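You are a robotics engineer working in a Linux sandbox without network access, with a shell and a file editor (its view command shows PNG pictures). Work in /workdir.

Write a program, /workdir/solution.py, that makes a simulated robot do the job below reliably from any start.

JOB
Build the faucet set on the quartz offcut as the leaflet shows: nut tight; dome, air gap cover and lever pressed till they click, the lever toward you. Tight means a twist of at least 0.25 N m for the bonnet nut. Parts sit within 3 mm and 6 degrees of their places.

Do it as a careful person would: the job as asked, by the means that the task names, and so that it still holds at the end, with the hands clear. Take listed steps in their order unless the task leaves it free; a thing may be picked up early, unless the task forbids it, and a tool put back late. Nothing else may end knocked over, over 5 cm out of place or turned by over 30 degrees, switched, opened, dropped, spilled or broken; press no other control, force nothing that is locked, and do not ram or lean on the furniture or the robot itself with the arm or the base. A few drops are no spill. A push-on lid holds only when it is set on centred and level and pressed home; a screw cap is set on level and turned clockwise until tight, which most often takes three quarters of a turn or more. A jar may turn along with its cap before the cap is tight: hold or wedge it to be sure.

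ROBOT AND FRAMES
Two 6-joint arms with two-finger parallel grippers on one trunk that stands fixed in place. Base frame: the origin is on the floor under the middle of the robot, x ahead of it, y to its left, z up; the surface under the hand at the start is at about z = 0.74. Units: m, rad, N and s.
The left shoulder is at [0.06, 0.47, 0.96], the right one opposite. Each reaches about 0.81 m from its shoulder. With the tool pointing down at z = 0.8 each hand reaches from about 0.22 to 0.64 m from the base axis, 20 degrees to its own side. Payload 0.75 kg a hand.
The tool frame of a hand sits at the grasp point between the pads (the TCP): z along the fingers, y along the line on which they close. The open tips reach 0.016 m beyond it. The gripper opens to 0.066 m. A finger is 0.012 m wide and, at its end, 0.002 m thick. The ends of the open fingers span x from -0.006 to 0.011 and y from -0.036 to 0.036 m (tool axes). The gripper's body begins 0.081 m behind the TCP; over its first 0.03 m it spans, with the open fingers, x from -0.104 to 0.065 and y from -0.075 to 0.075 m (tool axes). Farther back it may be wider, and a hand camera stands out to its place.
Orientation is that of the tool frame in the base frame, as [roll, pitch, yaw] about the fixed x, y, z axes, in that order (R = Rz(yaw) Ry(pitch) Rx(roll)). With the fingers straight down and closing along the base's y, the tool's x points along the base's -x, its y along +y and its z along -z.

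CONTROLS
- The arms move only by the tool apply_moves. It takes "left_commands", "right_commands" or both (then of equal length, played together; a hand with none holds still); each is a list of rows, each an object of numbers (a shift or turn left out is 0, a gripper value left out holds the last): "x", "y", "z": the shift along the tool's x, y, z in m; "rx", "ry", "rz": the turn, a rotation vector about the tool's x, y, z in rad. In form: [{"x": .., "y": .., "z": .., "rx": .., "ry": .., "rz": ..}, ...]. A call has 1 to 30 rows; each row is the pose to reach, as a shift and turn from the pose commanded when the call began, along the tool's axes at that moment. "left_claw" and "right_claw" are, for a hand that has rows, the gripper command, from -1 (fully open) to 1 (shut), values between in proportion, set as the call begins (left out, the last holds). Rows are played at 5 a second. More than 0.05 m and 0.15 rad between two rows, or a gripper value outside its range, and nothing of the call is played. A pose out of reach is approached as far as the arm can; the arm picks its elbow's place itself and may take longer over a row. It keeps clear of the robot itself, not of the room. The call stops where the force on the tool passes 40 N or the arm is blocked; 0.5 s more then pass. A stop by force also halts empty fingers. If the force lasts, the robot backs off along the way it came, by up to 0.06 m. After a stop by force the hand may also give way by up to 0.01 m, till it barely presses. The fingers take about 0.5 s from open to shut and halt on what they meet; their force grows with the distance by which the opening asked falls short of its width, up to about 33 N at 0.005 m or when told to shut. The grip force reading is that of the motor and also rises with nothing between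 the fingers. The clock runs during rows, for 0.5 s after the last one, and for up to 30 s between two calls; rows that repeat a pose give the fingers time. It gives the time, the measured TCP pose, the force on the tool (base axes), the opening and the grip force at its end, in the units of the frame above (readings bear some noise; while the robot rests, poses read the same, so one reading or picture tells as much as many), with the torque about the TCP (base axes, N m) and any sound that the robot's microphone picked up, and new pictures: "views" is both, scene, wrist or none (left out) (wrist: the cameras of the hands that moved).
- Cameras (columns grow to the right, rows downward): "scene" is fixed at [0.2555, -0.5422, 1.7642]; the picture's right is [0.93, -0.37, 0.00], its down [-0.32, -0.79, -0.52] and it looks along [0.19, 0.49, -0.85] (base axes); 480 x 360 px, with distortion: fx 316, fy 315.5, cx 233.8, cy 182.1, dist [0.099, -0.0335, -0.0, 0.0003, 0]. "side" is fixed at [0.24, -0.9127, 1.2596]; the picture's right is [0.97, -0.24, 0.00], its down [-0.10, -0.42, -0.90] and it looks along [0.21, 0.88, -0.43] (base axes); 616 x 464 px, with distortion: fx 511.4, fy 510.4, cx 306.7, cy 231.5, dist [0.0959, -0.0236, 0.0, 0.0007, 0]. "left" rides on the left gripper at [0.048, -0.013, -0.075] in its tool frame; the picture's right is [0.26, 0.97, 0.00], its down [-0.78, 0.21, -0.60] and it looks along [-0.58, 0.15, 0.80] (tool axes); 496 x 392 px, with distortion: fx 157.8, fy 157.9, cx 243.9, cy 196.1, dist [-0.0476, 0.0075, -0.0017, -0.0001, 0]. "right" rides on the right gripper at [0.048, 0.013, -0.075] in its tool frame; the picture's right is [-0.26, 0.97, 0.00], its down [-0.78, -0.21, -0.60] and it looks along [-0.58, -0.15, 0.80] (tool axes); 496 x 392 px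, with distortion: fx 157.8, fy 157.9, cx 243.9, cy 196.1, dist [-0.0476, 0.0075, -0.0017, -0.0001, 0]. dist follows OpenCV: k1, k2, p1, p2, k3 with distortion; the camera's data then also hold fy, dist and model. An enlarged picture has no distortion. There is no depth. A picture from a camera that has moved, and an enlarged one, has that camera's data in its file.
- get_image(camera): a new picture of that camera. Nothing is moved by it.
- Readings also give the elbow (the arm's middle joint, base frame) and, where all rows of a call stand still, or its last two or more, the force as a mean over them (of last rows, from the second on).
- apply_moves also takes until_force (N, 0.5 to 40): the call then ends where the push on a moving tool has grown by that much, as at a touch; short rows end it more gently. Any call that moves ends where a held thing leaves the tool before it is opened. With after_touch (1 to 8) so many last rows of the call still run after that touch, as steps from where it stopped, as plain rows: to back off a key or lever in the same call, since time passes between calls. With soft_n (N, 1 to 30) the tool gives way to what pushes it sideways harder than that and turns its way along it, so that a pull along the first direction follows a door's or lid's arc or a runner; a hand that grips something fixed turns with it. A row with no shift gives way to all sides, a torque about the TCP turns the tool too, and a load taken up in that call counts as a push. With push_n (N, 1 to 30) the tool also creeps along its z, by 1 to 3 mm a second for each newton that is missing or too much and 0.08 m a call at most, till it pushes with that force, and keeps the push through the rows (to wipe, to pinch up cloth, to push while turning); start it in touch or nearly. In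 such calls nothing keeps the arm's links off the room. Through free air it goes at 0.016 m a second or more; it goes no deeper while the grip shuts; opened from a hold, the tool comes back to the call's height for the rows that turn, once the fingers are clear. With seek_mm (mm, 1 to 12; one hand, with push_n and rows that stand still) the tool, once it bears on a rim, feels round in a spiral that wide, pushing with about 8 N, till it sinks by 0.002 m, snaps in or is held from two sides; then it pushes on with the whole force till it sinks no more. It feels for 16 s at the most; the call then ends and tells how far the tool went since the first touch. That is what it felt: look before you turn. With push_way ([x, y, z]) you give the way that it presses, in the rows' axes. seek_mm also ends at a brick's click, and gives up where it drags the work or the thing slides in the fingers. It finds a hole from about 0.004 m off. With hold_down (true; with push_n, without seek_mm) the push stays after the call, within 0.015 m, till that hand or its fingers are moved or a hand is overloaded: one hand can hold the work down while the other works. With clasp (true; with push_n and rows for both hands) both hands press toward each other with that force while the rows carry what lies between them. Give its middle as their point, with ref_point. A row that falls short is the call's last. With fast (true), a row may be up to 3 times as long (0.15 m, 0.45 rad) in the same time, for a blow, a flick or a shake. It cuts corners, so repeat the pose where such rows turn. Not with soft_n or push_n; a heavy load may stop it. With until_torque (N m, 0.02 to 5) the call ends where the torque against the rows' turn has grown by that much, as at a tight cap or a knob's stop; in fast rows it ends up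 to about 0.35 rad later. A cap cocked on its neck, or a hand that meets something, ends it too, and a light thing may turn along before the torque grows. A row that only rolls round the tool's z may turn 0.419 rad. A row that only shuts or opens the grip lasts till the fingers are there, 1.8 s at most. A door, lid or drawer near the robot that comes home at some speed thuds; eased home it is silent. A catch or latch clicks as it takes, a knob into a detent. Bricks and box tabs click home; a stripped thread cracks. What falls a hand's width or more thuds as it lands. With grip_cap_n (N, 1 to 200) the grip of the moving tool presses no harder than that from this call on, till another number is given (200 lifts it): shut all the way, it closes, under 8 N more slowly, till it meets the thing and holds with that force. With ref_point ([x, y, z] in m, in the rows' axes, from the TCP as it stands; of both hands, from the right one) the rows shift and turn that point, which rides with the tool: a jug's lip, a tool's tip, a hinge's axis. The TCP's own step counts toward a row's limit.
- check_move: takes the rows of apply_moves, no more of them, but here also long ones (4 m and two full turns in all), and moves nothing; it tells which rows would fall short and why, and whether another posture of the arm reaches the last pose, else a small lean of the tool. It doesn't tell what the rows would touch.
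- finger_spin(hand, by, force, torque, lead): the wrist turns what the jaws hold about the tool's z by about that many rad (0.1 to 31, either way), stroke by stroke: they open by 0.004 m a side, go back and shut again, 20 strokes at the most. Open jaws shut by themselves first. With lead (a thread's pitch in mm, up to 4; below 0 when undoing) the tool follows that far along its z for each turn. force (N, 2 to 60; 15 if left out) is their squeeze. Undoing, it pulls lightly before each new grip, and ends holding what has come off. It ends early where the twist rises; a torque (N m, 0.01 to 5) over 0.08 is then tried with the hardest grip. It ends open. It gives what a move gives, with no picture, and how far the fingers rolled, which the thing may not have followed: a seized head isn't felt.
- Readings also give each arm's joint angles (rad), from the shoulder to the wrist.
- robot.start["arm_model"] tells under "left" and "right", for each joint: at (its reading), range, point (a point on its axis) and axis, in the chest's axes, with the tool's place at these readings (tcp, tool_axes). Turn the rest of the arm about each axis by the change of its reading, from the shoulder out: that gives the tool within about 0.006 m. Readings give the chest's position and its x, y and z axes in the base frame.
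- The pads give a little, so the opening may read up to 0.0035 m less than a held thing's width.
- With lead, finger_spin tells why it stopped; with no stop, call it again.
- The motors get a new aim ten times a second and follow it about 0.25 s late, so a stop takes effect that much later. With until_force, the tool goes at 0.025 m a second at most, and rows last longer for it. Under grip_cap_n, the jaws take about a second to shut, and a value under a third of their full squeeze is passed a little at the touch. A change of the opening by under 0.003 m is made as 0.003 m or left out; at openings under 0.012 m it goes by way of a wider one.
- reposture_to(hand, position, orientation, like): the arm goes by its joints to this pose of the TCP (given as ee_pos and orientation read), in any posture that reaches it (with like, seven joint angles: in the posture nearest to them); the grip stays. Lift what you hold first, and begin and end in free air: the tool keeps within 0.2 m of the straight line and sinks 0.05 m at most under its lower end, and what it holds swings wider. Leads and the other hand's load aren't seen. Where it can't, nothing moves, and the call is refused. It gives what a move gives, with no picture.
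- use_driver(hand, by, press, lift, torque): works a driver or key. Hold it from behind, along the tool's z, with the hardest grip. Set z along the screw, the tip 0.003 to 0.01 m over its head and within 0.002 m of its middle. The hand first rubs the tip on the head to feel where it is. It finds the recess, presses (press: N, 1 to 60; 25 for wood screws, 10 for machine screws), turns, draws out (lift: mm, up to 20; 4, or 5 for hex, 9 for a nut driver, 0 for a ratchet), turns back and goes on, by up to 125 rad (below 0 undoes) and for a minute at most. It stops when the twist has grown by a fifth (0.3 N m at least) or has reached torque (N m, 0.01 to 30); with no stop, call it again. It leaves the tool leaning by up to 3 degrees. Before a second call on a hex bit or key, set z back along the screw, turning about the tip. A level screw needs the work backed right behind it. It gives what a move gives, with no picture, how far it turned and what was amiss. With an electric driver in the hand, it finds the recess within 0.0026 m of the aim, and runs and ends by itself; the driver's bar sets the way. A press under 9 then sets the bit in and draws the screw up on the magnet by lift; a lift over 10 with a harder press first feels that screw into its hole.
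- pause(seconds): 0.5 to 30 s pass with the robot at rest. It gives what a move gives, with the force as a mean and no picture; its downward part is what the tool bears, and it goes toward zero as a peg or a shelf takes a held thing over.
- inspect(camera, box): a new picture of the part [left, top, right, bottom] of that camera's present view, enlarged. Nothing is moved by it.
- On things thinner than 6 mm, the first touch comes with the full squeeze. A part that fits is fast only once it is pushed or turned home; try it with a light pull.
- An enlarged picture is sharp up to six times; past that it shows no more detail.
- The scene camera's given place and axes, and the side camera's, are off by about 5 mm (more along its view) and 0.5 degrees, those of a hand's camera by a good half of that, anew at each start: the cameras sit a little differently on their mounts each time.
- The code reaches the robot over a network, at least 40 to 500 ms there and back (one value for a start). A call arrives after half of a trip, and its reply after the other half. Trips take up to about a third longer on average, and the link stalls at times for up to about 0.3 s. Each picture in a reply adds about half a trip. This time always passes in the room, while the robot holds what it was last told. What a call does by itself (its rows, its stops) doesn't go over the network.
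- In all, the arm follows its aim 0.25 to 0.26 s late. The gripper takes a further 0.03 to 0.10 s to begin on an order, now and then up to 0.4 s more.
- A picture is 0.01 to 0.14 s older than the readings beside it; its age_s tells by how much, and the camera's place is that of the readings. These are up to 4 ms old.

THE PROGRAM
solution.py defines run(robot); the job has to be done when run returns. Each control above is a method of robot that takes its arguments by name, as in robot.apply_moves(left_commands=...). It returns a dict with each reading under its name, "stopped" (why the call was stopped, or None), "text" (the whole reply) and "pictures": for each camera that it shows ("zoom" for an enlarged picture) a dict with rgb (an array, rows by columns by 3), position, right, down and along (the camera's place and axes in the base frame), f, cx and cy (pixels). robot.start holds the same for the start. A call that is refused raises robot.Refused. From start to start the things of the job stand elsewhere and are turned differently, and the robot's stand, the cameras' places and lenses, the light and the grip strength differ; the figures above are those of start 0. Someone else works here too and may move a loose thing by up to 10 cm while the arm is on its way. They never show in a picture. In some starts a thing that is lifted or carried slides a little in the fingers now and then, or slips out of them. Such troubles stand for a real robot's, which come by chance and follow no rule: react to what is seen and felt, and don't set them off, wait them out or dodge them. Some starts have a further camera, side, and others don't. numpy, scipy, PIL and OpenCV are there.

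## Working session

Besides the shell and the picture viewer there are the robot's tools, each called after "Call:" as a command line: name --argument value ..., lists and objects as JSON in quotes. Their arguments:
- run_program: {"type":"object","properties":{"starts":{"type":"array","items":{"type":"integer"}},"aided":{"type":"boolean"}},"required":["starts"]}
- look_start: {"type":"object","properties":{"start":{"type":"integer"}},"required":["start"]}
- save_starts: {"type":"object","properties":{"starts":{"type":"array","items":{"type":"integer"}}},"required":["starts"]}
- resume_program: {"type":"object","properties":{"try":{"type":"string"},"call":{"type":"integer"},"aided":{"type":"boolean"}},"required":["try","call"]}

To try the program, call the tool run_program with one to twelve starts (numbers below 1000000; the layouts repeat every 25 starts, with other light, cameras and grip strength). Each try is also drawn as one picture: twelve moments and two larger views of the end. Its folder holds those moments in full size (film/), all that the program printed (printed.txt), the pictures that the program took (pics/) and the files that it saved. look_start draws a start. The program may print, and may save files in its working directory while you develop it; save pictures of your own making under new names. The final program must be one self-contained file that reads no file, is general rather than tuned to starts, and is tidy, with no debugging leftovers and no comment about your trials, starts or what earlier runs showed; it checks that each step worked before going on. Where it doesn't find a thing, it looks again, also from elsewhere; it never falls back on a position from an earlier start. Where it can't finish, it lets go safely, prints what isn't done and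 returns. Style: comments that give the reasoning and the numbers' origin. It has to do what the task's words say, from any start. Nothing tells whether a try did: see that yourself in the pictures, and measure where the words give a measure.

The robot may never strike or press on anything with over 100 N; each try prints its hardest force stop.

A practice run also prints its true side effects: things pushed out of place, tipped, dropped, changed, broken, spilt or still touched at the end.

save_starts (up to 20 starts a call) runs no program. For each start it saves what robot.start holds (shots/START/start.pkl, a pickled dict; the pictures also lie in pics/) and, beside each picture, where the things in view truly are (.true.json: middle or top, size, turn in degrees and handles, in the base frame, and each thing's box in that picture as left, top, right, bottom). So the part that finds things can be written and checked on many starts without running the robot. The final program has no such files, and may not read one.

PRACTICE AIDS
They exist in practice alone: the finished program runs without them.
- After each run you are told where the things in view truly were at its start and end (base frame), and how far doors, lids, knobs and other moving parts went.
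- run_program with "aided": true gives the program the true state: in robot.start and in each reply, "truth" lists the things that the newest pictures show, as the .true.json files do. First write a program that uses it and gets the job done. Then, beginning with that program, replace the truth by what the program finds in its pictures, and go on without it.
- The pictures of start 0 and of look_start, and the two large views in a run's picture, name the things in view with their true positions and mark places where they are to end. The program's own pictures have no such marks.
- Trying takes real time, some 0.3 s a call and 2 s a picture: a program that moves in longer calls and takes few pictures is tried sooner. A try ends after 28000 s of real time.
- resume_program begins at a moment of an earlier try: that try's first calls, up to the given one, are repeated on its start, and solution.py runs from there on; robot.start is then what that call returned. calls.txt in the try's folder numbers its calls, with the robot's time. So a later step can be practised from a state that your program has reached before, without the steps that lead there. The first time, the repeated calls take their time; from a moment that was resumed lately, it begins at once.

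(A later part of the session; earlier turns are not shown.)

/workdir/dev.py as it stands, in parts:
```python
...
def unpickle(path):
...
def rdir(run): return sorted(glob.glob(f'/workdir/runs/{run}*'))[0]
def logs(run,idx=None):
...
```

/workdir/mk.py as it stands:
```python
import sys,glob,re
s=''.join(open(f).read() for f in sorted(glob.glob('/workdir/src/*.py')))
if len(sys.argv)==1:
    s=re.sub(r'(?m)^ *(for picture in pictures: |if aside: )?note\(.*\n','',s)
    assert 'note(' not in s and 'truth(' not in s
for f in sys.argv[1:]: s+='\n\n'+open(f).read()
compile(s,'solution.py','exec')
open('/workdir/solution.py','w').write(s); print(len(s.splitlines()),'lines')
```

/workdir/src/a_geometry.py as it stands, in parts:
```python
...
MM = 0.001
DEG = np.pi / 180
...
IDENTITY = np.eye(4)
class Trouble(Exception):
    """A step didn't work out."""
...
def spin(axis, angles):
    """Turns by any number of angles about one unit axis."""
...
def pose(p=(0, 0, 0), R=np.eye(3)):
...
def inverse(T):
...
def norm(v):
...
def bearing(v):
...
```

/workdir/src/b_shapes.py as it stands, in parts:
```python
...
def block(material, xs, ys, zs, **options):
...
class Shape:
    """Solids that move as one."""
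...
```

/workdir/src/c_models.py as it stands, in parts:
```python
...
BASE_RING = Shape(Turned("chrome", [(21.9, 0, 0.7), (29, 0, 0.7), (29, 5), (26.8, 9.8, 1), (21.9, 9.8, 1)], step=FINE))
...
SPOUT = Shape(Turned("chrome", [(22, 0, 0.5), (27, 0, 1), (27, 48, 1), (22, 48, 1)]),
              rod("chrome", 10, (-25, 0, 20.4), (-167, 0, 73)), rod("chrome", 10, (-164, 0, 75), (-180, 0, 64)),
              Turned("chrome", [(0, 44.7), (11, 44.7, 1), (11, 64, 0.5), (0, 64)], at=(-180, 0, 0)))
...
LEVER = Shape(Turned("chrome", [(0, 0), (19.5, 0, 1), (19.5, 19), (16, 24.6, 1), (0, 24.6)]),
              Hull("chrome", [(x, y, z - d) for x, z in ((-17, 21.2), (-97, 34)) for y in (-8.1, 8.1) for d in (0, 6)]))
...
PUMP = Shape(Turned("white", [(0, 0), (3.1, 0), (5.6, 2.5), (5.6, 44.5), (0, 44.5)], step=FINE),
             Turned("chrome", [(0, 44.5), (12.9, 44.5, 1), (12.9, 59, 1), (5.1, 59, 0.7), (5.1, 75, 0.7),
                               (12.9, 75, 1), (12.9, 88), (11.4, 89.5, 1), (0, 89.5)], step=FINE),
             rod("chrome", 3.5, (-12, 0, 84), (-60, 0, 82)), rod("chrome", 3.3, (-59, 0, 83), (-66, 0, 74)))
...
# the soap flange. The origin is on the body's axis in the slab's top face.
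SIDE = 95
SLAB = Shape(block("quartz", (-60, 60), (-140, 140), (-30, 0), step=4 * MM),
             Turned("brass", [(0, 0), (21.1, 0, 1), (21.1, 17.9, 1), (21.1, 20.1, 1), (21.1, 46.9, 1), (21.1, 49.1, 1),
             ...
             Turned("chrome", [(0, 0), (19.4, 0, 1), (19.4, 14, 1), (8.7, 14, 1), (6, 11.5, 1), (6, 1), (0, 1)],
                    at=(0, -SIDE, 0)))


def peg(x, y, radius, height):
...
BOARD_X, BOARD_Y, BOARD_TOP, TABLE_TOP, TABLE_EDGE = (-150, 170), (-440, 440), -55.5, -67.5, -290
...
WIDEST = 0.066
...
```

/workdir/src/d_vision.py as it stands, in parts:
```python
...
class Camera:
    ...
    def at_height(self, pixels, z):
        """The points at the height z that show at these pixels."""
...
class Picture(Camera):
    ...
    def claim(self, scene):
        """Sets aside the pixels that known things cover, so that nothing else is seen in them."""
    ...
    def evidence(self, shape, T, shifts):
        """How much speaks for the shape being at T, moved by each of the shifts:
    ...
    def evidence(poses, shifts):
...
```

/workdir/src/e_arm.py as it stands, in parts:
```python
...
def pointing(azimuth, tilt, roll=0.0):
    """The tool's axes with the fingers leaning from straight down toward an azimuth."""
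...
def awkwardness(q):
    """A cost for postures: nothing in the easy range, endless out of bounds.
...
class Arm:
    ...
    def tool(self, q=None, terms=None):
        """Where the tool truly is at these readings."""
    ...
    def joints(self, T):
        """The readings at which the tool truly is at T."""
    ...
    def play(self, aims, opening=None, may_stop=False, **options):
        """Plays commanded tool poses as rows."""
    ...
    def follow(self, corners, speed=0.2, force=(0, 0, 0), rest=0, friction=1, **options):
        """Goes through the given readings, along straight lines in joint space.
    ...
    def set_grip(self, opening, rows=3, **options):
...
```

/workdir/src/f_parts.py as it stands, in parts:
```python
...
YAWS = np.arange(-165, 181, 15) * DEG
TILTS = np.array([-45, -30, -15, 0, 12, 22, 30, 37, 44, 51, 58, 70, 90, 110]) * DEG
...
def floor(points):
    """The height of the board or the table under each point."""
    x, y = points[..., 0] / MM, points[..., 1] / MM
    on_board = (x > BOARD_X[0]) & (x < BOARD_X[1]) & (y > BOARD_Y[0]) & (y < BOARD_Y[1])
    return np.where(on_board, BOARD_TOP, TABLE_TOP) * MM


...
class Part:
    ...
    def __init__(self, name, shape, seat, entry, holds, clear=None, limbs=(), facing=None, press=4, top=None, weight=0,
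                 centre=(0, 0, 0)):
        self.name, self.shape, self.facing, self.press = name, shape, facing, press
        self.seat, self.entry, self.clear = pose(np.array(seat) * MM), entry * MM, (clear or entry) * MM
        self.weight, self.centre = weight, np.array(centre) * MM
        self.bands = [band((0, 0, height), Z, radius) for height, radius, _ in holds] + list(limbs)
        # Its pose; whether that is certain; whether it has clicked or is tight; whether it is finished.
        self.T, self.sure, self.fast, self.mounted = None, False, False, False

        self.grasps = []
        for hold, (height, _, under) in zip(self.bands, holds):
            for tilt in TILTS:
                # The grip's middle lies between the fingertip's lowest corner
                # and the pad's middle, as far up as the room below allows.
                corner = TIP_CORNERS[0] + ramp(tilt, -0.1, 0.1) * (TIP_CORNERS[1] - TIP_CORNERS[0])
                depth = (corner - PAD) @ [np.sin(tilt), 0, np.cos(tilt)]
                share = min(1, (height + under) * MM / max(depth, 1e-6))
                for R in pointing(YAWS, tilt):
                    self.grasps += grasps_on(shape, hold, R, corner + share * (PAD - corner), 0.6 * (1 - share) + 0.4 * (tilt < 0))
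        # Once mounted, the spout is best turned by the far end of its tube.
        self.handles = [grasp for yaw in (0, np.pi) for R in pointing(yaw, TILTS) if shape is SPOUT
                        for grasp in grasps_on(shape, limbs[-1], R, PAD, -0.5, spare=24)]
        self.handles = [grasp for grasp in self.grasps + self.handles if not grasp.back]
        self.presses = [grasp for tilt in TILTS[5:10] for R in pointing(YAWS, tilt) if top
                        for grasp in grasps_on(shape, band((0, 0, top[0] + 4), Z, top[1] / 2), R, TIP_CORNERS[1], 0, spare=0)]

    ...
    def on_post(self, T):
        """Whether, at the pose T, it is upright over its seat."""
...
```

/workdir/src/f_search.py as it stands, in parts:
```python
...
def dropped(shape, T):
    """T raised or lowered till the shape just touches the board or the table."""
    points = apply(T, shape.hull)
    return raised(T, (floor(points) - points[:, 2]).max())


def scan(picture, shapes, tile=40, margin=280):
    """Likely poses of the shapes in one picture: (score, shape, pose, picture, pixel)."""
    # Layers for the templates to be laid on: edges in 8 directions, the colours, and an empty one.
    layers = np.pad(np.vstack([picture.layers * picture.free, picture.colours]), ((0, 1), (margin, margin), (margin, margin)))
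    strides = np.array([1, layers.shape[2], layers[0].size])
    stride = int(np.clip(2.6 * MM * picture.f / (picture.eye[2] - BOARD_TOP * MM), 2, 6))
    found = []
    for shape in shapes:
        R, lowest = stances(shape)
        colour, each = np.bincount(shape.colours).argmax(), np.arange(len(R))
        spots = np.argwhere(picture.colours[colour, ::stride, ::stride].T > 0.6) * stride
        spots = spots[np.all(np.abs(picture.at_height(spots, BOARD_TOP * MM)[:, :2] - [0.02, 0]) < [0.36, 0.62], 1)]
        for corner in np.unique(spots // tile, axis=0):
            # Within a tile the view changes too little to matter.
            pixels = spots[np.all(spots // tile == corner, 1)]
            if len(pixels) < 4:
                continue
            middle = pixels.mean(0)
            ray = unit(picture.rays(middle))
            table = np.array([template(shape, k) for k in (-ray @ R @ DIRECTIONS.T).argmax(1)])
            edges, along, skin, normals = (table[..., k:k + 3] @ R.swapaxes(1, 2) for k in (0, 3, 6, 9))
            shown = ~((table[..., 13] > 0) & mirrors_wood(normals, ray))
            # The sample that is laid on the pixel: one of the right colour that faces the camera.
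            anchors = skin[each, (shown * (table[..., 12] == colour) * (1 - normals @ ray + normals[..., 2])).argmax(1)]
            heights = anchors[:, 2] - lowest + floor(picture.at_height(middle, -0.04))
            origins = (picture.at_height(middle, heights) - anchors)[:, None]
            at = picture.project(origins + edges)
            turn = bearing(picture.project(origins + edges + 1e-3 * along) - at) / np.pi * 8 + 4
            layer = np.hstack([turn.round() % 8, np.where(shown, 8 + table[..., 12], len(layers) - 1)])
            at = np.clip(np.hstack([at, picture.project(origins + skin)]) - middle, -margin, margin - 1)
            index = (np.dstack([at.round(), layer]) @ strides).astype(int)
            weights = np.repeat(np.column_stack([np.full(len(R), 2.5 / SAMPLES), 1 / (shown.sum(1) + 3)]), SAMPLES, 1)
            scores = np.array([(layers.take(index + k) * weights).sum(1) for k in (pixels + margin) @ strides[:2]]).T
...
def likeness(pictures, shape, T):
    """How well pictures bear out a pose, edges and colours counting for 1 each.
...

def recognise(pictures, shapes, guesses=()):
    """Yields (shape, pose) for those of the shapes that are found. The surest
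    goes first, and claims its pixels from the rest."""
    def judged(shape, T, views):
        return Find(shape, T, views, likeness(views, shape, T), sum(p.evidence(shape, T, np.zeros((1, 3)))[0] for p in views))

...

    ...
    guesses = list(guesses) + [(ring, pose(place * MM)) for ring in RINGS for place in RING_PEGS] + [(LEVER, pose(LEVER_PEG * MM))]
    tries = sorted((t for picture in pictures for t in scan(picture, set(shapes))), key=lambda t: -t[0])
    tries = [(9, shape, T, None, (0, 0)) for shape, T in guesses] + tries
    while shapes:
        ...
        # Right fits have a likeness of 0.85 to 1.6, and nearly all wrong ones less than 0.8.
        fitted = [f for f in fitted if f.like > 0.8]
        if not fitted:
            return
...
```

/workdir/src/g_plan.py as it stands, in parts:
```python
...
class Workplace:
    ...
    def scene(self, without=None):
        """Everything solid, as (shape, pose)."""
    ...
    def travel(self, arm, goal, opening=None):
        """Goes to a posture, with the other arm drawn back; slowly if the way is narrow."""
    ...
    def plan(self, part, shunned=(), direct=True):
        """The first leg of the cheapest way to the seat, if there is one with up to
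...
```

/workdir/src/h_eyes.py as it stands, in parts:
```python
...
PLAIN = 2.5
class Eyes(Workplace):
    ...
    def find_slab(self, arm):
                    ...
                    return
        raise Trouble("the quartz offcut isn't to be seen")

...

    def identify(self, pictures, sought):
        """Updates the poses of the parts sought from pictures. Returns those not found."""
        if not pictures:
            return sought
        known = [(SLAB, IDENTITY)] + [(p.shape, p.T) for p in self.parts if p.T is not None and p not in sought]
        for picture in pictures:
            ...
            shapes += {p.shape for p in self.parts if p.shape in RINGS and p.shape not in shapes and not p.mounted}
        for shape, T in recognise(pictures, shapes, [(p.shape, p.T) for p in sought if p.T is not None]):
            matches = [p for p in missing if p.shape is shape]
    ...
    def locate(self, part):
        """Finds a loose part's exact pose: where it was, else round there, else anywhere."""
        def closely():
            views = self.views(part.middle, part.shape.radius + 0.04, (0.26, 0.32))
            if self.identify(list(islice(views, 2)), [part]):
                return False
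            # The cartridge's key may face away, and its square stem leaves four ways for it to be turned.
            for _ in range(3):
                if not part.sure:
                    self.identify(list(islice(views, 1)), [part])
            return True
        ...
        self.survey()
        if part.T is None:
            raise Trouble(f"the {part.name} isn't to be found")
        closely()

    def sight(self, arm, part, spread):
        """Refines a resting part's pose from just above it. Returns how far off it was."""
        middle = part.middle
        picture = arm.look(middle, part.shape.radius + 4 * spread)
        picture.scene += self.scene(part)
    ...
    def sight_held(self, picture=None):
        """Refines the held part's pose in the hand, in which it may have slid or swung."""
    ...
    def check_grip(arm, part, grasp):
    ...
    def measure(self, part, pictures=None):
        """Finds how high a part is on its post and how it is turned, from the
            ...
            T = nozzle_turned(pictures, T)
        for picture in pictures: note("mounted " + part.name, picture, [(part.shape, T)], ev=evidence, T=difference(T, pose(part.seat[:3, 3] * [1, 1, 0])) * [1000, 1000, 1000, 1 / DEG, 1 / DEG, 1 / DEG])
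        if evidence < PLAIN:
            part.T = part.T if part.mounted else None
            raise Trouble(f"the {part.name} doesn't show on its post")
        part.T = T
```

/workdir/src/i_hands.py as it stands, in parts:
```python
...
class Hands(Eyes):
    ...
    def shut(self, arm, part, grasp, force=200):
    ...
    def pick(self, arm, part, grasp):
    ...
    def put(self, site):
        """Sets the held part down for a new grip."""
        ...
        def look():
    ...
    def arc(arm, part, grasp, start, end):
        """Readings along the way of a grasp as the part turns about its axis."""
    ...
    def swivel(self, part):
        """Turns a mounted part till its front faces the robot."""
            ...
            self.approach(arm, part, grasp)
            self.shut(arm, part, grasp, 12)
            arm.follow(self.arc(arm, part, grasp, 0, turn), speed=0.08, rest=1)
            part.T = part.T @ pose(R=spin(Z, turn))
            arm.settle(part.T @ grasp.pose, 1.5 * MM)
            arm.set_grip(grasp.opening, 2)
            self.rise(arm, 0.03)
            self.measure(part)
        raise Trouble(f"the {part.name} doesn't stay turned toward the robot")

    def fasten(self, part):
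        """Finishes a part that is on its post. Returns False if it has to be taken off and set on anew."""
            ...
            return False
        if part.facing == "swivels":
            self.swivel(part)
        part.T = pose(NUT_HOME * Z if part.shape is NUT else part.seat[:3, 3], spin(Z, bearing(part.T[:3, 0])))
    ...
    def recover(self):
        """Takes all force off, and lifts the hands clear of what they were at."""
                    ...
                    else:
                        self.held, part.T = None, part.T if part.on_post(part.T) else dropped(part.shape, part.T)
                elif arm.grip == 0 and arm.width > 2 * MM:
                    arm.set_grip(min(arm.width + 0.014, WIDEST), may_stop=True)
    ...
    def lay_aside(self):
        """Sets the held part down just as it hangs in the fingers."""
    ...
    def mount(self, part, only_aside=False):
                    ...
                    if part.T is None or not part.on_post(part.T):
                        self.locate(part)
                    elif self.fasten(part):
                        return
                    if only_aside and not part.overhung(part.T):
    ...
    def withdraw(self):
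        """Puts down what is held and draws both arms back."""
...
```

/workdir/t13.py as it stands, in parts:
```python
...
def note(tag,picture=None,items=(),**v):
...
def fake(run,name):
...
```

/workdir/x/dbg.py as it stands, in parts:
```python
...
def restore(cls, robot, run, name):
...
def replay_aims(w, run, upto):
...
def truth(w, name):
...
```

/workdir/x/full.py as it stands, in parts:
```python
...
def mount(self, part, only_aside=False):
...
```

```bash
cd /workdir; cp -r src old/src_025b; python - <<'EOF'
import re
def sub(f,a,b,n=1):
    s=open('src/'+f).read(); assert s.count(a)==n,(f,a,s.count(a)); open('src/'+f,'w').write(s.replace(a,b))
# slab top as a floor
sub('f_parts.py','''    """The height of the board or the table under each point."""
    x, y = points[..., 0] / MM, points[..., 1] / MM
    on_board = (x > BOARD_X[0]) & (x < BOARD_X[1]) & (y > BOARD_Y[0]) & (y < BOARD_Y[1])
    return np.where(on_board, BOARD_TOP, TABLE_TOP) * MM
''','''    """The height of the slab, the board or the table under each point. There is room under the slab, too."""
    x, y, z = np.moveaxis(points, -1, 0) / MM
    on_board = (x > BOARD_X[0]) & (x < BOARD_X[1]) & (y > BOARD_Y[0]) & (y < BOARD_Y[1])
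    on_slab = (np.abs(x) < SLAB_X) & (np.abs(y) < SLAB_Y) & (z > -15)
    return np.where(on_slab, 0, np.where(on_board, BOARD_TOP, TABLE_TOP)) * MM
''')
sub('c_models.py','''SIDE = 95
SLAB = Shape(block("quartz", (-60, 60), (-140, 140), (-30, 0), step=4 * MM),''','''SIDE, SLAB_X, SLAB_Y = 95, 60, 140
SLAB = Shape(block("quartz", (-SLAB_X, SLAB_X), (-SLAB_Y, SLAB_Y), (-30, 0), step=4 * MM),''')
sub('c_models.py','''                    at=(0, -SIDE, 0)))
''','''                    at=(0, -SIDE, 0)))
POSTS = Shape(*SLAB.solids[1:])
''')
sub('f_search.py','"""T raised or lowered till the shape just touches the board or the table."""','"""T raised or lowered till the shape just touches the top under it."""')
sub('f_search.py','def scan(picture, shapes, tile=40, margin=280):','def scan(picture, shapes, on_slab, tile=40, margin=280):')
sub('f_search.py','floor(picture.at_height(middle, -0.04))','floor(picture.at_height(middle, 0.005 if on_slab else -0.04))')
sub('f_search.py','def recognise(pictures, shapes, guesses=()):','def recognise(pictures, shapes, guesses=(), on_slab=False):')
sub('f_search.py','scan(picture, set(shapes))','scan(picture, set(shapes), on_slab)')
sub('f_search.py','''        fitted = [f for f in fitted if f.like > 0.8]
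''','''        # The quartz is grey and full of edges, though: on it, only a plain outline tells.
        fitted = [f for f in fitted if f.like > 0.8 and (not on_slab or f.evidence > 3.5 * len(f.views))]
''')
sub('h_eyes.py','''    def identify(self, pictures, sought):
        """Updates the poses of the parts sought from pictures. Returns those not found."""''','''    def identify(self, pictures, sought, on_slab=False):
        """Updates the poses of the parts sought from pictures, beside the slab or also on it. Returns those not found."""''')
sub('h_eyes.py','known = [(SLAB, IDENTITY)] + [(p.shape, p.T) for p in self.parts if p.T is not None and p not in sought]','known = [(POSTS if on_slab else SLAB, IDENTITY)] + [(p.shape, p.T) for p in self.parts if p.T is not None and p not in sought]')
sub('h_eyes.py','for p in sought if p.T is not None]):','for p in sought if p.T is not None], on_slab):')
sub('h_eyes.py','''        """Finds a loose part's exact pose: where it was, else round there, else anywhere."""
        def closely():
            views = self.views(part.middle, part.shape.radius + 0.04, (0.26, 0.32))
            if self.identify(list(islice(views, 2)), [part]):
                return False''','''        """Finds a loose part's exact pose: where it was, else round there, else anywhere
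        on the board and the table. One that has fallen may also be on the slab, or on its post."""
        def closely():
            views, on_slab = self.views(part.middle, part.shape.radius + 0.04, (0.26, 0.32)), floor(part.middle) == 0
            if self.identify(list(islice(views, 2)), [part], on_slab):
                return False''')
sub('h_eyes.py','''                    self.identify(list(islice(views, 1)), [part])''','''                    self.identify(list(islice(views, 1)), [part], on_slab)''')
sub('h_eyes.py','''        if part.T is None:
            raise Trouble(f"the {part.name} isn't to be found")
        closely()
''','''        for y in -0.06, 0.06:
            if part.T is None:
                self.identify(list(islice(self.views(y * Y, 0.1, (0.28, 0.34)), 3)), [part], on_slab=True)
        if part.T is None:
            part.T = part.seat
            self.measure(part)
        else:
            closely()
''')
sub('h_eyes.py','''        middle = part.middle
        picture = arm.look(middle, part.shape.radius + 4 * spread)''','''        # From there, the pump on its flange shows too few edges to better what was measured from the sides.
        if part.shape is PUMP and part.on_post(part.T):
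            return 0
        middle = part.middle
        picture = arm.look(middle, part.shape.radius + 4 * spread)''')
sub('h_eyes.py','''        if evidence < PLAIN:
            part.T = part.T if part.mounted else None
            raise Trouble(f"the {part.name} doesn't show on its post")''','''        # The post's own edges may pass for a part's, but not its colours. Likeness is 1.1 or more for a
        # part that is there; 0.7 or more for chrome, which mirrors what is round it.
        if evidence < PLAIN or likeness(pictures, part.shape, T) < (0.5 if part.shape.chrome.any() else 0.9):
            part.T = part.T if part.mounted else None
            raise Trouble(f"the {part.name} isn't to be seen, on its post or elsewhere")''')
sub('h_eyes.py','''pictures: note("mounted " + part.name, picture, [(part.shape, T)], ev=evidence,''','''pictures: note("mounted " + part.name, picture, [(part.shape, T)], ev=evidence, like=likeness(pictures, part.shape, T),''')
sub('h_eyes.py',"isn't to be seen, on its post or elsewhere","isn't to be seen")
sub('i_hands.py','''                        self.held, part.T = None, part.T if part.on_post(part.T) else dropped(part.shape, part.T)
''','''                        self.held = None
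                        # Unless it was threaded on its post already, it has to be looked for.
                        if not part.on_post(part.T) or part.T[2, 3] > part.entry:
                            fallen = dropped(part.shape, part.T)
                            part.T = None if part.on_post(fallen) else fallen
''')
sub('i_hands.py','''                        self.locate(part)
                    elif self.fasten(part):
                        return''','''                        self.locate(part)
                    if part.on_post(part.T) and self.fasten(part):
                        return''')
sub('i_hands.py','''            self.shut(arm, part, grasp, 12)
            arm.follow(self.arc(arm, part, grasp, 0, turn), speed=0.08, rest=1)
''','''            self.shut(arm, part, grasp, 12)
            self.check_grip(arm, part, grasp)
            for start, end in pairwise(np.linspace(0, turn, 2 + int(abs(turn) / (15 * DEG)))):
                arm.follow(self.arc(arm, part, grasp, start, end), speed=0.08, rest=1)
                # A free part reads up to 0.65 N m, mostly friction; at 2 N m the slab is dragged along.
                if norm(arm.reply[arm.side + "_moment"]) > 1:
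                    raise Trouble(f"the {part.name} doesn't turn freely")
''')
sub('i_hands.py','''        raise Trouble(f"the {part.name} doesn't stay turned toward the robot")''','''        if abs(bearing(part.T[:3, 0])) > 5 * DEG:
            raise Trouble(f"the {part.name} doesn't stay turned toward the robot")''')
sub('i_hands.py','''        if part.facing == "swivels":
            self.swivel(part)''','''        # Even the keyed parts have some degrees of play.
        if part.facing:
            self.swivel(part)''')
sub('f_parts.py','''        # Once mounted, the spout is best turned by the far end of its tube.
        self.handles = [grasp for yaw in (0, np.pi) for R in pointing(yaw, TILTS) if shape is SPOUT''','''        # Once mounted, the spout and the lever are best turned by their far ends.
        self.handles = [grasp for yaw in (0, np.pi) for R in pointing(yaw, TILTS) if shape in (SPOUT, LEVER)''')
EOF
cat t13.py | head -30; cat x/dbg.py
```

```text
from dev import *
import dev
LEGS=[]
def note(tag,picture=None,items=(),**v):
    if 'plan' in tag: LEGS.append(v['legs'])
dev.note=note
def fake(run,name):
    st=pickle.load(open(f'/workdir/runs/{run}/cp_{name}.pkl','rb')); r=FakeRobot(0); r.start=pickle.load(open(f'/workdir/runs/{run}/start.pkl','rb')); w=Hands(r)
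    for a,d in zip(w.arms,st['arms']): a.__dict__.update(d)
    for p,d in zip(w.parts,st['parts']): p.__dict__.update(d)
    w.leaflet=[(LEAFLET,T) for T in st['leaflet']]
    return w
if __name__=='__main__':
    w=fake('019_start163','done7'); p=w.parts[8]
    print('middle',p.middle*1000,'axis',p.T[:3,2],'leaf',w.leaflet[0][1][:3,3], 'shoulder',w.arms[1].base[:3,3]*1000)
    arm=w.arms[1]; cloud=w.cloud(p)
    R = pointing(*(g.ravel() for g in np.meshgrid(YAWS, np.arange(20,80,4)*DEG, np.arange(-90, 91, 15) * DEG)))
    for hold in p.bands+[band((0,0,10),Z,22.5),band((0,0,20),Z,22.5)]:
      askew=np.abs(R[:, :, 1] @ p.T[:3, :3] @ hold.axis)
      for pad in PAD,PINCH:
        tools=pose(apply(p.T,hold.centre)-R@pad,R)[askew<0.38]
        q=arm.joints(tools); hr=w.headroom(arm,tools,0.057)
        ok=np.flatnonzero((q[:,2]>0.5)&(hr>-0.7*MM)&(q[:,1]<1.25))
        print('band',hold.centre*1000,pad*1000,len(ok))
        for k in ok[np.argsort(q[ok,1])][:4]: print('    ',q[k].round(2),'tilt',round(np.arccos(-tools[k,2,2])/DEG),'hr',round(hr[k]*1000,1),'room',round(w.room(arm,tools[k],cloud,0.057,0.01)*1000,1),awkwardness(q[k]),awkwardness(arm.joints(raised(tools[k],0.03))))
    print(len(w.makeshifts(p)), w.plan(p), LEGS)
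import pickle, time, os, resource
np.set_printoptions(precision=1, suppress=True, linewidth=200)
LOG = []
CALLS = [0]
SHAPES = {id(v): k for k, v in list(globals().items()) if isinstance(v, Shape)}
def fmt(v):
    if isinstance(v, (float, np.floating)): return f"{v:.2f}"
    if isinstance(v, tuple): return "(" + " ".join(fmt(x) for x in v) + ")"
    if isinstance(v, list): return "[" + " ".join(fmt(x) for x in v) + "]"
    return str(v)
def note(tag, picture=None, items=(), **values):
    if picture is not None:
        tag = f"#{len(LOG)} " + tag
        def name(sh): return SHAPES.get(id(sh)) or ("fingers", round(sh.solids[0].corners[:, 1].min() * 2000 - 0.4))
        d = dict(tag=tag, jpg=cv2.imencode(".png", picture.rgb)[1], f=picture.f, cx=picture.centre[0], cy=picture.centre[1], position=picture.eye.copy(),
                        right=picture.T[:3, 0].copy(), down=picture.T[:3, 1].copy(), along=picture.T[:3, 2].copy(), q=getattr(picture, "q", None),
                        scene=[(name(sh), T) for sh, T in picture.scene], items=[(name(sh), T) for sh, T in items])
        with open("log.pkl", "ab") as f: pickle.dump(d, f)
        LOG.append(None)
    print(f"[{CALLS[0]}] {tag}", *(f"{k}={fmt(v)}" for k, v in values.items()), file=OUT, flush=True)
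OUT = open("notes.txt", "a")
class Spy:
    def __init__(s, robot): s.robot, s.start, s.Refused, s.last = robot, robot.start, robot.Refused, robot.start
    def __getattr__(s, name):
        def call(**kw):
            t = time.time(); r = getattr(s.robot, name)(**kw); CALLS[0] += 1
            if "clock" in r: s.last = r
            keep = {k: v for k, v in r.items() if k not in ("pictures",)}
            with open("calls.pkl", "ab") as f: pickle.dump((CALLS[0], name, kw, keep, time.time() - t), f)
            if r.get("stopped") or r.get("heard"): note("   ->", stopped=r.get("stopped"), heard=r.get("heard"))
            return r
        return call
def checkpoint(w, name):
    st = dict(arms=[{k: v for k, v in a.__dict__.items() if k not in ("robot", "palm", "reply", "lens")} for a in w.arms],
              parts=[{k: v for k, v in p.__dict__.items() if k in ("T", "mounted", "sure", "fast")} for p in w.parts],
              leaflet=[T for _, T in w.leaflet], calls=CALLS[0])
    if not os.path.exists("start.pkl"): pickle.dump(w.robot.start, open("start.pkl", "wb"))
    pickle.dump(st, open(f"cp_{name}.pkl", "wb"))
    note("CHECKPOINT " + name, clock=w.robot.last["clock"], cpu=time.process_time(), MB=resource.getrusage(0).ru_maxrss // 1000)
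def restore(cls, robot, run, name):
    st = pickle.load(open(f"/workdir/runs/{run}/cp_{name}.pkl", "rb")); spy = Spy(robot); now = robot.start
    spy.start = pickle.load(open(f"/workdir/runs/{run}/start.pkl", "rb")); w = cls(spy)
    for a, d in zip(w.arms, st["arms"]):
        a.__dict__.update(d)
        if a.side + "_ee_pos" in now: a.take(now)
    for p, d in zip(w.parts, st["parts"]): p.__dict__.update(d)
    w.leaflet = [(LEAFLET, T) for T in st["leaflet"]]; CALLS[0] = st["calls"]
    return w
def replay_aims(w, run, upto):
    with open(f"/workdir/runs/{run}/calls.pkl", "rb") as f:
        for _ in range(upto):
            n, name, kw, r, t = pickle.load(f)
            for a in w.arms:
                if name == "reposture_to" and kw["hand"] == a.side:
                    a.aim = inverse(a.root) @ pose(kw["position"], Rotation.from_euler("xyz", kw["orientation"]).as_matrix())
                if name == "apply_moves" and a.side + "_commands" in kw:
                    row = list(kw[a.side + "_commands"][-1].values()); a.aim = a.aim @ pose(row[:3], rot(row[3:])); a.take(r)
                    if r["stopped"]: a.aim = a.read
    CALLS[0] = upto
def truth(w, name):
    return [(np.array(t["centre"]) * 1000, t["yaw"], t["tilt"]) for t in w.robot.last.get("truth", []) if name in t["name"]]
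```

```bash
cd /workdir; cat > t36.py <<'EOF'
from t13 import *
import dev
def note(tag,picture=None,items=(),**v):
    if 'found' in tag: print('      ',v['shape'],'like %.2f ev %.1f'%(v['like'],v['ev']),v['T'].round(0))
dev.note=note
for run in sys.argv[1:]:
    L=unpickle(rdir(run)+'/log.pkl')
    base=[k for k,d in enumerate(L) if d['tag'].endswith('mounted base ring')][:2]
    cal=[k for k,d in enumerate(L) if d['tag'].endswith('calibrate')][4:7]
    for name,idx,who in (('base',base,[0]),('cal',cal,[0,1,6,7,8,9,5])):
        for j in who:
            w=fake(run,'ready'); P=list(logs(run,idx).values()); part=w.parts[j]
            if name=='cal':
                for p in P: p.T=inverse(p.items[0][1])@p.T; p.scene=[(p.scene[0][0],inverse(p.items[0][1])@p.scene[0][1])]
            keep=part.T; part.T=None
            # the part sought is still where it lies; hide it
            for p in P: p.claim([(part.shape,keep)] if name=='cal' else [])
            t=time.time(); m=w.identify(P,[part],on_slab=True); print(run[-3:],name,part.name,'missing' if m else 'FOUND','%.0fs'%(time.time()-t),flush=True)
EOF
(timeout 560 python t36.py 025_start225 025_start232 025_start233 > v/l1.txt 2>&1 & timeout 560 python t36.py 025_start244 025_start246 025_start237 > v/l2.txt 2>&1; wait); cat v/l1.txt v/l2.txt
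```

```text
225 base base ring missing 2s
225 cal base ring missing 2s
225 cal lower bearing ring missing 2s
225 cal dome missing 1s
225 cal lever missing 3s
225 cal air gap cover missing 1s
225 cal soap pump missing 6s
225 cal nut missing 0s
232 base base ring missing 2s
232 cal base ring missing 2s
232 cal lower bearing ring missing 2s
232 cal dome missing 1s
232 cal lever missing 3s
232 cal air gap cover missing 1s
232 cal soap pump missing 5s
232 cal nut missing 0s
233 base base ring missing 2s
233 cal base ring missing 2s
233 cal lower bearing ring missing 2s
233 cal dome missing 1s
233 cal lever missing 3s
233 cal air gap cover missing 1s
Traceback (most recent call last):
  File "/workdir/t36.py", line 17, in <module>
    for p in P: p.claim([(part.shape,keep)] if name=='cal' else [])
                ~~~~~~~^^^^^^^^^^^^^^^^^^^^^^^^^^^^^^^^^^^^^^^^^^^^
  File "/workdir/src/d_vision.py", line 127, in claim
    free = unhidden(self.eye, self.eye + 2 * self.rays(coarse.reshape(-1, 2)), scene).reshape(coarse.shape[:2])
           ~~~~~~~~^^^^^^^^^^^^^^^^^^^^^^^^^^^^^^^^^^^^^^^^^^^^^^^^^^^^^^^^^^^^^^^^^^
  File "/workdir/src/b_shapes.py", line 185, in unhidden
    clear[clear] = shape.hit(T, eye, points[clear] - eye) > 1
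                   ~~~~~~~~~^^^^^^^^^^^^^^^^^^^^^^^^^^^^^
  File "/workdir/src/b_shapes.py", line 146, in hit
    origin, rays = (origin - T[:3, 3]) @ T[:3, :3], rays @ T[:3, :3]
                             ~^^^^^^^
TypeError: 'NoneType' object is not subscriptable
244 base base ring missing 2s
244 cal base ring missing 2s
244 cal lower bearing ring missing 2s
244 cal dome missing 1s
244 cal lever missing 3s
244 cal air gap cover missing 2s
244 cal soap pump missing 6s
244 cal nut missing 0s
246 base base ring missing 2s
246 cal base ring missing 2s
246 cal lower bearing ring missing 2s
246 cal dome missing 1s
246 cal lever missing 4s
246 cal air gap cover missing 1s
246 cal soap pump missing 6s
246 cal nut missing 0s
237 base base ring missing 2s
237 cal base ring missing 2s
237 cal lower bearing ring missing 2s
237 cal dome missing 1s
237 cal lever missing 4s
237 cal air gap cover missing 1s
237 cal soap pump missing 6s
237 cal nut missing 0s
```

```bash
cd /workdir; cat > t37.py <<'EOF'
from t13 import *
import dev
for run in sys.argv[1:]:
    L=unpickle(rdir(run)+'/log.pkl')
    base=[k for k,d in enumerate(L) if d['tag'].endswith('mounted base ring')][:2]
    P=list(logs(run,base).values()); T0=P[0].items[0][1]
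    for p in P: p.scene=p.scene[:1]+[(POSTS,IDENTITY)]; p.claim(p.scene)
    print(run, 'like',likeness(P,BASE_RING,T0),'ev',sum(p.evidence(BASE_RING,T0,np.zeros((1,3)))[0] for p in P))
    tr=sorted((t for p in P for t in scan(p,{BASE_RING},True)),key=lambda t:-t[0])
    near=[(k,round(t[0],2)) for k,t in enumerate(tr) if norm(t[2][:3,3])<0.006][:3]
    print('  tries',len(tr),'best',[(round(t[0],2),(t[2][:3,3]*1000).round().tolist()) for t in tr[:3]],'near',near)
EOF
timeout 560 python t37.py 025_start225 025_start232 025_start233 025_start246
```

```text
025_start225 like 0.6620533018620033 ev 13.936856880630199
  tries 684 best [(np.float64(1.07), [244.0, -78.0, -57.0]), (np.float64(0.98), [363.0, -4.0, -57.0]), (np.float64(0.98), [259.0, -67.0, -57.0])] near []
025_start232 like 0.759844830317398 ev 15.214736705887551
  tries 720 best [(np.float64(1.0), [236.0, -79.0, -57.0]), (np.float64(0.98), [230.0, -89.0, -57.0]), (np.float64(0.96), [25.0, -39.0, 10.0])] near []
025_start233 like 0.6612966968475682 ev 11.637721526340645
  tries 664 best [(np.float64(0.98), [233.0, -64.0, -57.0]), (np.float64(0.95), [15.0, 46.0, 10.0]), (np.float64(0.92), [239.0, -56.0, -57.0])] near []
025_start246 like 0.8097837249518782 ev 14.188947062728449
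  tries 704 best [(np.float64(0.96), [-24.0, -47.0, 10.0]), (np.float64(0.95), [-23.0, -52.0, 10.0]), (np.float64(0.95), [-17.0, -49.0, 0.0])] near []
```

```bash
cd /workdir; cat x/r11.py; grep CHECK runs/025_start236/notes.txt; grep -E "found" runs/025_start236/notes.txt | head -12 | cut -c1-160; sed -n 1,3p runs/025_start236/calls.txt
```

```text
def variant(self, arm, nut, grasp, turn, ref, twist, n, dk=0):
    turns = np.linspace(0, turn, 16)
    q = arm.joints(nut.T @ pose(R=spin(Z, turns)) @ grasp.pose)
    k = np.clip(np.abs(np.diff(q, axis=0)[:, 1:3]).sum(1).argmin() + dk, 1, 14)
    way = np.clip((q[k + 1] - q[k]) / (turns[0] - turns[1]) / 0.2, -1, 1)
    arm.follow(self.arc(arm, nut, grasp, 0, turns[k]), rest=1)
    arm.settle(nut.T @ pose(R=spin(Z, turns[k])) @ grasp.pose, 1.5 * MM)
    self.shut(arm, nut, grasp)
    note("VARIANT", ref=ref, twist=twist, k=k, way=way)
    start = arm.tool()
    for _ in range(n):
        wanted = orbit(start, 0 * Z, difference(arm.tool(), start)[5] * Z)
        stray = apply(arm.tool(), PINCH) - apply(wanted, PINCH)
        if norm(stray) > 4 * MM or arm.reply["stopped"]: break
        qq = arm.joints(wanted) if ref else arm.q
        ww = np.clip((arm.joints(orbit(wanted, 0 * Z, -0.05 * Z)) - arm.joints(wanted)) / 0.05 / 0.2, -1, 1) if ref else way
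        arm.bear(qq, twist=-twist * Z, way=ww)
        t = truth(self, "nut"); s = truth(self, "quartz")
        note("twist", yaw=difference(arm.tool(), start)[5] / DEG, stray=stray * 1000, M=np.array(arm.reply[arm.side + "_moment"]) * 100, w=arm.width * 1000, nut=[x[1] for x in t], slab=[x[1] for x in s])
    arm.bear(arm.q)
    arm.set_grip(WIDEST, 2, may_stop=True)
    arm.follow(self.arc(arm, nut, grasp, turns[k], 0), rest=1)
def run(robot):
    w = restore(Hands, robot, "021_start207", "done4"); replay_aims(w, "021_start207", 516)
    for a in w.arms: a.aim_known = True
    nut = w.parts[5]; nut.T = pose(69.4 * MM * Z); arm = w.arms[1]
    w.rise(arm, 0.06)
    w.measure(nut)
    def series(specs):
        arm, grasp, turn = w.sweep(nut, nut.handles, -150 * DEG)
        yaw = bearing(nut.T[:3, 0])
        w.approach(arm, nut, grasp)
        for spec in specs:
            w.measure(nut, [arm.look(nut.T[:3, 3], 0.065)])
            nut.T = pose(nut.T[2, 3] * Z, spin(Z, yaw))
            variant(w, arm, nut, grasp, turn, *spec)
            if not arm.aim_known:
                w.rise(arm, 0.06); w.approach(arm, nut, grasp)
        w.rise(arm, 0.06)

    Hands.withstands = lambda *a: True
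    w.measure(nut); w.tighten(nut); w.measure(nut)
    series([(1, 0.9, 20), (0, 0.9, 12), (1, 0.9, 20, 2), (1, 1.2, 15, 1), (1, 0.9, 20, -2), (1, 0.9, 20, -4), (1, 1.2, 15, -1)])
[68] CHECKPOINT ready clock=157.50 cpu=74.14 MB=316
[108] CHECKPOINT done0 clock=264.80 cpu=81.10 MB=316
[68]    found shape=BEARING_RING like=1.61 ev=12.59 next=[0.87 1.62 1.62 1.62 1.62 1.62] T=[-75.4 384.8 -45.5   0.3   0. ]
[68]    found shape=BEARING_RING like=1.62 ev=11.53 next=[0.87] T=[-76.2 300.3 -44.2   1.6   0. ]
[68]    found shape=NUT like=1.33 ev=42.59 next=[0.89] T=[-157.5 -286.2  -45.6   24.7 -150.2]
[68]    found shape=BASE_RING like=1.40 ev=18.08 next=[1.09] T=[-75.4 215.4 -43.7   1.1   0. ]
[68]    found shape=SPOUT like=1.24 ev=51.55 next=[] T=[ 85.3 304.1 -30.3  16.  141.7]
[68]    found shape=DOME like=1.26 ev=16.54 next=[] T=[ -77.3 -323.5  -49.8    2.    -3.6]
[68]    found shape=COVER like=1.22 ev=17.28 next=[] T=[ 124.7 -361.1  -32.3    0.4   -3.4]
[68]    found shape=LEVER like=1.15 ev=21.37 next=[1.01 0.84 0.88] T=[ 118.9 -121.4  -38.5    1.9   74. ]
[68]    found shape=CARTRIDGE like=1.16 ev=16.47 next=[] T=[-118.8  -38.8  -19.4    0.3   88.8]
[68]    found shape=PUMP like=1.01 ev=7.70 next=[0.92 0.97] T=[ 164.3 -436.3  -50.    94.1  150.8]
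[73]    found shape=BASE_RING like=1.58 ev=27.18 next=[] T=[-75.5 215.8 -42.5   0.2  -0. ]
[113]    found shape=BEARING_RING like=1.47 ev=21.27 next=[0.95] T=[-73.8 385.5 -45.    1.5   0.1]
1 4.8 s reposture_to
2 5.1 s inspect
3 6.3 s reposture_to
```

```bash
cd /workdir; python - <<'EOF'
def sub(f,a,b,n=1):
    s=open('src/'+f).read(); assert s.count(a)==n,(f,a,s.count(a)); open('src/'+f,'w').write(s.replace(a,b))
sub('f_search.py','''    found = []
    for shape in shapes:
        R, lowest''','''    level, found = 0.005 if on_slab else -0.04, []
    for shape in shapes:
        R, lowest''')
sub('f_search.py','''        spots = spots[np.all(np.abs(picture.at_height(spots, BOARD_TOP * MM)[:, :2] - [0.02, 0]) < [0.36, 0.62], 1)]
''','''        places = picture.at_height(spots, level)
        spots = spots[floor(places) == 0 if on_slab else np.all(np.abs(places[:, :2] - [0.02, 0]) < [0.36, 0.62], 1)]
''')
sub('f_search.py','floor(picture.at_height(middle, 0.005 if on_slab else -0.04))','floor(picture.at_height(middle, level))')
sub('h_eyes.py','beside the slab or also on it. Returns those not found."""','beside the slab or on it. Returns those not found."""')
EOF
cat > x/r12.py <<'EOF'
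def run(robot):
    w = restore(Hands, robot, "025_start236", "ready"); replay_aims(w, "025_start236", 68)
    for a in w.arms: a.aim_known = True
    def tr(name):
        S = truth(w, "quartz")
        return [((c - S[0][0] + [0, 0, 9.5]).round(1), y, t) for c, y, t in truth(w, name)] if S else truth(w, name)
    for k, name, spot in (6, "dome", (-25, -48)), (0, "base ring", (28, 48)), (1, "bearing ring", (-30, -50)), (8, "gap cover", (-28, -52)), (5, "nut", (-25, -50)), (7, "lever", (20, -50)):
        part = w.parts[k]
        try:
            w.locate(part); leg = w.plan(part); w.pick(leg.arm, part, leg.grasp); w.sight_held(); arm = leg.arm
            sites = np.array([pose(np.r_[spot, 88] * MM, spin(Z, y) @ (arm.tool() @ w.hold)[:3, :3]) for y in YAWS])
            q = arm.joints(sites @ inverse(w.hold)); w.travel(arm, q[awkwardness(q).argmin()])
            arm.set_grip(WIDEST, 3, may_stop=True); arm.set_grip(0, 4, may_stop=True)
            w.recover()
            note("DROPPED " + part.name, guess=None if part.T is None else part.middle * 1000)
            w.locate(part)
            note("LOCATED " + part.name, at=part.middle * 1000, tilt=np.arccos(part.T[2, 2]) / DEG, true=tr(name))
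            if k < 2:
                w.mount(part)
            elif floor(part.middle) == 0:
                leg = w.plan(part, direct=False); w.pick(leg.arm, part, leg.grasp); w.sight_held(); w.put(leg.site)
            note("DONE " + part.name)
        except Exception as e:
            import traceback
            note("FAILED " + part.name, what=traceback.format_exc()[-400:], true=tr(name)); w.recover()
            if w.held: w.lay_aside()
    w.withdraw()
EOF
python mk.py x/dbg.py x/r12.py
```

```text
2350 lines
```

Call:
resume_program --try "025_start236" --call 68 --aided true

```text
start 236: the program ran to its end; ended at 478 s after 156 calls; force stops 0; side effects: none; picture: runs/026_start236/film.png
truly, at the start (base frame, m): base ring middle [0.45, 0.1, 0.764], turned -90.0 degrees; bearing ring middle [0.45, 0.185, 0.762], turned -90.0 degrees; swivel spout middle [0.611, 0.188, 0.778], turned 52.0 degrees; bearing ring middle [0.45, 0.27, 0.762], turned -90.0 degrees; faucet cartridge middle [0.407, -0.154, 0.788], turned 0.0 degrees; soap pump middle [0.69, -0.549, 0.757], turned 158.0 degrees; bonnet nut middle [0.368, -0.401, 0.762], turned 92.0 degrees; dome cover middle [0.448, -0.438, 0.759], turned -108.0 degrees; faucet lever middle [0.644, -0.236, 0.77], turned -16.0 degrees; air gap cover middle [0.65, -0.475, 0.778], turned -61.0 degrees; quartz offcut middle [0.525, -0.115, 0.817], turned -90.0 degrees; faucet kit board middle [0.535, -0.115, 0.769], turned -90.0 degrees; purple t-shirt middle [0.487, -0.708, 0.784], its own corners (two of the hem, then the upper outer ends) [[0.495, -0.802, 0.743], [0.469, -0.698, 0.742], [0.616, -0.789, 0.752], [0.428, -0.777, 0.741]], the middle of its top edge [0.519, -0.598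, 0.745], 12% lying open
truly, at the end (base frame, m): base ring middle [0.45, 0.1, 0.764], turned -90.0 degrees; bearing ring middle [0.45, 0.185, 0.762], turned -90.0 degrees; swivel spout middle [0.611, 0.188, 0.778], turned 52.0 degrees; bearing ring middle [0.32, 0.002, 0.742], turned -66.0 degrees; faucet cartridge middle [0.406, -0.153, 0.788], turned -3.0 degrees; soap pump middle [0.69, -0.549, 0.757], turned 158.0 degrees; bonnet nut middle [0.426, -0.314, 0.764], turned -132.0 degrees; dome cover middle [0.523, -0.142, 0.814], turned 144.0 degrees; faucet lever middle [0.644, -0.236, 0.77], turned -17.0 degrees; air gap cover middle [0.376, -0.244, 0.774], turned -25.0 degrees; polishing cloth middle [0.499, 0.425, 0.766], its own corners [[0.557, 0.501, 0.744], [0.515, 0.405, 0.742], [0.404, 0.499, 0.744], [0.6, 0.377, 0.751]], 21% lying open; purple t-shirt middle [0.487, -0.708, 0.784], its own corners (two of the hem, then the upper outer ends) [[0.495, -0.802, 0.743], [0.469, -0.698, 0.742], [0.616, -0.789, 0.752], [0.428, -0.777, 0.741]], the middle of its top edge [0.519, -0.598, 0.745], 12% lying open
```

```bash
cd /workdir; grep -v "identify\|   plan" runs/026_start236/notes.txt | cut -c1-230 | head -90; cat runs/026_start236/printed.txt | tail
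```

```text
[72]    found shape=DOME like=1.22 ev=12.48 next=[] T=[ -77.7 -323.6  -48.7    1.7   32.4]
[74] #2 sight dome ev=12.80 like=1.26 off=[  1.2   1.1  -0.9  20.1 -31.8 -15.6]
[76] #3 sight dome ev=14.08 like=1.22 off=[-0.4  0.3  0.5 -3.9  4.4  4.1]
[79] at grasp off=[-0.5 -0.7 -0.1  1.3 -0.2  2.9]
[80] gripped width=49.90 wanted=52.40 force=33.20
[82] #4 held dome ev=14.76 off=[ 0.2 -0.3  0.4  8.8 13.7 -3.4] w=49.90
[87] DROPPED dome guess=[-25.6 -46.8   7.3]
[91]    found shape=DOME like=1.10 ev=12.80 next=[] T=[-27.  -46.8   6.4   0.9 -70.4]
[91] LOCATED dome at=[-27.  -46.8   6.4] tilt=0.94 true=[([-27.  -47.    6.5] 147.00 0)]
[93] #7 sight dome ev=8.12 like=1.16 off=[   9.5    8.1   -0.7   24.    17.7 -123.7]
[95] #8 sight dome ev=7.47 like=1.24 off=[11.5  8.4 -0.4 -1.6 -7.8 26.5]
[95] FAILED dome what=False); w.pick(leg.arm, part, leg.grasp); w.sight_held(); w.put(leg.site)
                                      ~~~~~~^^^^^^^^^^^^^^^^^^^^^^^^^^
  File "solution.py", line 1916, in pick
    self.approach(arm, part, grasp)
    ~~~~~~~~~~~~~^^^^^^^^^^^^^^^^^^
  File "solution.py", line 1901, in approach
    raise Trouble(f"the {part.name} has been moved")
<run_path>.Trouble: the dome has been moved
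 true=[([-29.  -46.    6.5] 146.00 0)]
[102]    found shape=BASE_RING like=1.60 ev=27.11 next=[] T=[-75.  215.7 -43.3   0.2   0. ]
[102] FAILED base ring what=Traceback (most recent call last):
  File "solution.py", line 2333, in run
    w.locate(part); leg = w.plan(part); w.pick(leg.arm, part, leg.grasp); w.sight_held(); arm = leg.arm
                                               ^^^^^^^
AttributeError: 'NoneType' object has no attribute 'arm'
 true=[([-97.  199.  -43.5] -90.00 0)]
[108]    found shape=BEARING_RING like=1.56 ev=21.21 next=[1.10] T=[-74.  385.  -46.5   1.   -0. ]
[110] #13 sight lower bearing ring ev=21.86 like=1.55 off=[ -0.7   0.7  -0.4  16.6 -18.8  38. ]
[112] #14 sight lower bearing ring ev=25.07 like=1.49 off=[-0.4  0.1  1.  -0.6 20.8 20.6]
[116] at grasp off=[-0.7  0.5 -1.   1.2  2.1  2.3]
[117] gripped width=52.30 wanted=54.00 force=33.20
[119] #15 held lower bearing ring ev=23.09 off=[ -0.2   0.3  -0.5 -15.3 -10.9  -0.1] w=51.80
[121] FAILED lower bearing ring what=Traceback (most recent call last):
  File "solution.py", line 2335, in run
    q = arm.joints(sites @ inverse(w.hold)); w.travel(arm, q[awkwardness(q).argmin()])
                                             ~~~~~~~~^^^^^^^^^^^^^^^^^^^^^^^^^^^^^^^^^
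  File "solution.py", line 1451, in travel
    raise Trouble(f"the {arm.side} arm falls short")
<run_path>.Trouble: the left arm falls short
 true=[([-97.  284.  -45.5] -90.00 0) ([-154.    78.    53.5] 99.00 1)]
[126] #16 held lower bearing ring ev=23.99 off=[-0.1  0.1  0.3 -0.2 -6.1  2.7] w=51.80
[128] put off=[-0.2 -1.7  0.8 -6.1 -3.3 -1.6]
[135]    found shape=COVER like=1.43 ev=18.22 next=[0.86] T=[ 124.6 -360.7  -31.1    0.3   -2.9]
[137] #19 sight air gap cover ev=11.88 like=1.34 off=[  0.6  -0.6  -1.1  -1.3  -9.6 -59.5]
[139] #20 sight air gap cover ev=13.11 like=1.34 off=[ -0.2  -0.1   0.1  -1.1   4.7 -76.4]
[143] at grasp off=[-0.1  0.6 -0.7  1.9 -1.4  1. ]
[144] gripped width=43.50 wanted=45.00 force=33.10
[146] #21 held air gap cover ev=13.75 off=[ -0.1  -0.   -0.1  -2.9  -1.5 -12.1] w=43.50
[151] DROPPED air gap cover guess=[-32.3 -52.   26.4]
[159]    found shape=CARTRIDGE like=1.27 ev=10.97 next=[] T=[-118.8  -38.6  -18.7    0.3   88.5]
[159]    found shape=DOME like=1.13 ev=0.35 next=[1.06 0.94 1.02 1.05] T=[-166.5  651.4  -58.9   20.   -18.1]
[159]    found shape=COVER like=1.26 ev=2.36 next=[0.93 1.25] T=[-151.6 -128.4  -39.3   88.1    6.8]
[163]    found shape=COVER like=1.23 ev=12.68 next=[1.15 1.01 0.90] T=[-149.  -129.3  -34.1   89.   -28.3]
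[163] LOCATED air gap cover at=[-149.  -129.3  -34.1] tilt=88.97 true=[([-170.  -145.   -33.5] -25.00 88)]
[163] DONE air gap cover
[167]    found shape=NUT like=1.53 ev=36.98 next=[1.04 0.96] T=[-157.8 -286.1  -45.5   24.  -155.8]
[169] #30 sight nut ev=27.49 like=1.62 off=[-0.1  0.   0.2 -3.7 19.7  2.1]
[171] #31 sight nut ev=30.86 like=1.58 off=[  0.2   0.1   0.1   7.3 -26.4 -17. ]
[175] at grasp off=[-0.   0.8 -1.   4.1  0.5  2.1]
[176] gripped width=51.20 wanted=52.70 force=33.50
[178] #32 held nut ev=26.94 off=[ 0.8 -0.3  0.2  5.7  2.1  4.2] w=51.20
[183] DROPPED nut guess=[-25.4 -45.6  21.9]
[187]    found shape=NUT like=1.15 ev=34.26 next=[] T=[-23.3 -49.1  21.   19.6  21.2]
[187] LOCATED nut at=[-23.3 -49.1  21. ] tilt=19.58 true=[([-45.  -65.   19.5] 0.00 20)]
[189] #35 sight nut ev=21.54 like=1.51 off=[  0.4   1.   -1.  -10.4 -34.4 114.6]
[191] #36 sight nut ev=25.04 like=1.52 off=[  0.1  -0.1   0.1   0.4   4.4 -25.3]
[194] at grasp off=[-0.4  0.1 -0.6 -0.8 -1.9  5.8]
[195] gripped width=51.00 wanted=52.70 force=32.70
[197] #37 held nut ev=23.87 off=[-0.  -1.1  0.1  9.9 -5.6  0.3] w=51.00
[199] #38 held nut ev=28.93 off=[-0.1  0.   0.1 -2.9 -2.1  2.2] w=51.00
[201] put off=[ 1.3  0.9  1.4  4.2 -6.9  1.3]
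[203] DONE nut
[207]    found shape=LEVER like=1.32 ev=21.35 next=[1.09 1.00 0.84 1.09] T=[ 119.3 -121.6  -38.7    0.9   74.1]
[209] #41 sight lever ev=6.86 like=1.32 off=[  0.3   0.2   0.2 -12.5   1.4  -1.4]
[211] #42 sight lever ev=8.18 like=1.21 off=[  1.6   1.6  -0.8  14.  -34.8   1.5]
[221] at grasp off=[  9.5  -2.3  19.2  19.6 -30.2 -20.6]
[221] FAILED lever what=arm, part, leg.grasp); w.sight_held(); arm = leg.arm
                                        ~~~~~~^^^^^^^^^^^^^^^^^^^^^^^^^^
  File "solution.py", line 1916, in pick
    self.approach(arm, part, grasp)
    ~~~~~~~~~~~~~^^^^^^^^^^^^^^^^^^
  File "solution.py", line 1907, in approach
    raise Trouble(f"the hand doesn't get to the {part.name}")
<run_path>.Trouble: the hand doesn't get to the lever
 true=[([  98.  -137.   -37.5] -17.00 0)]
```

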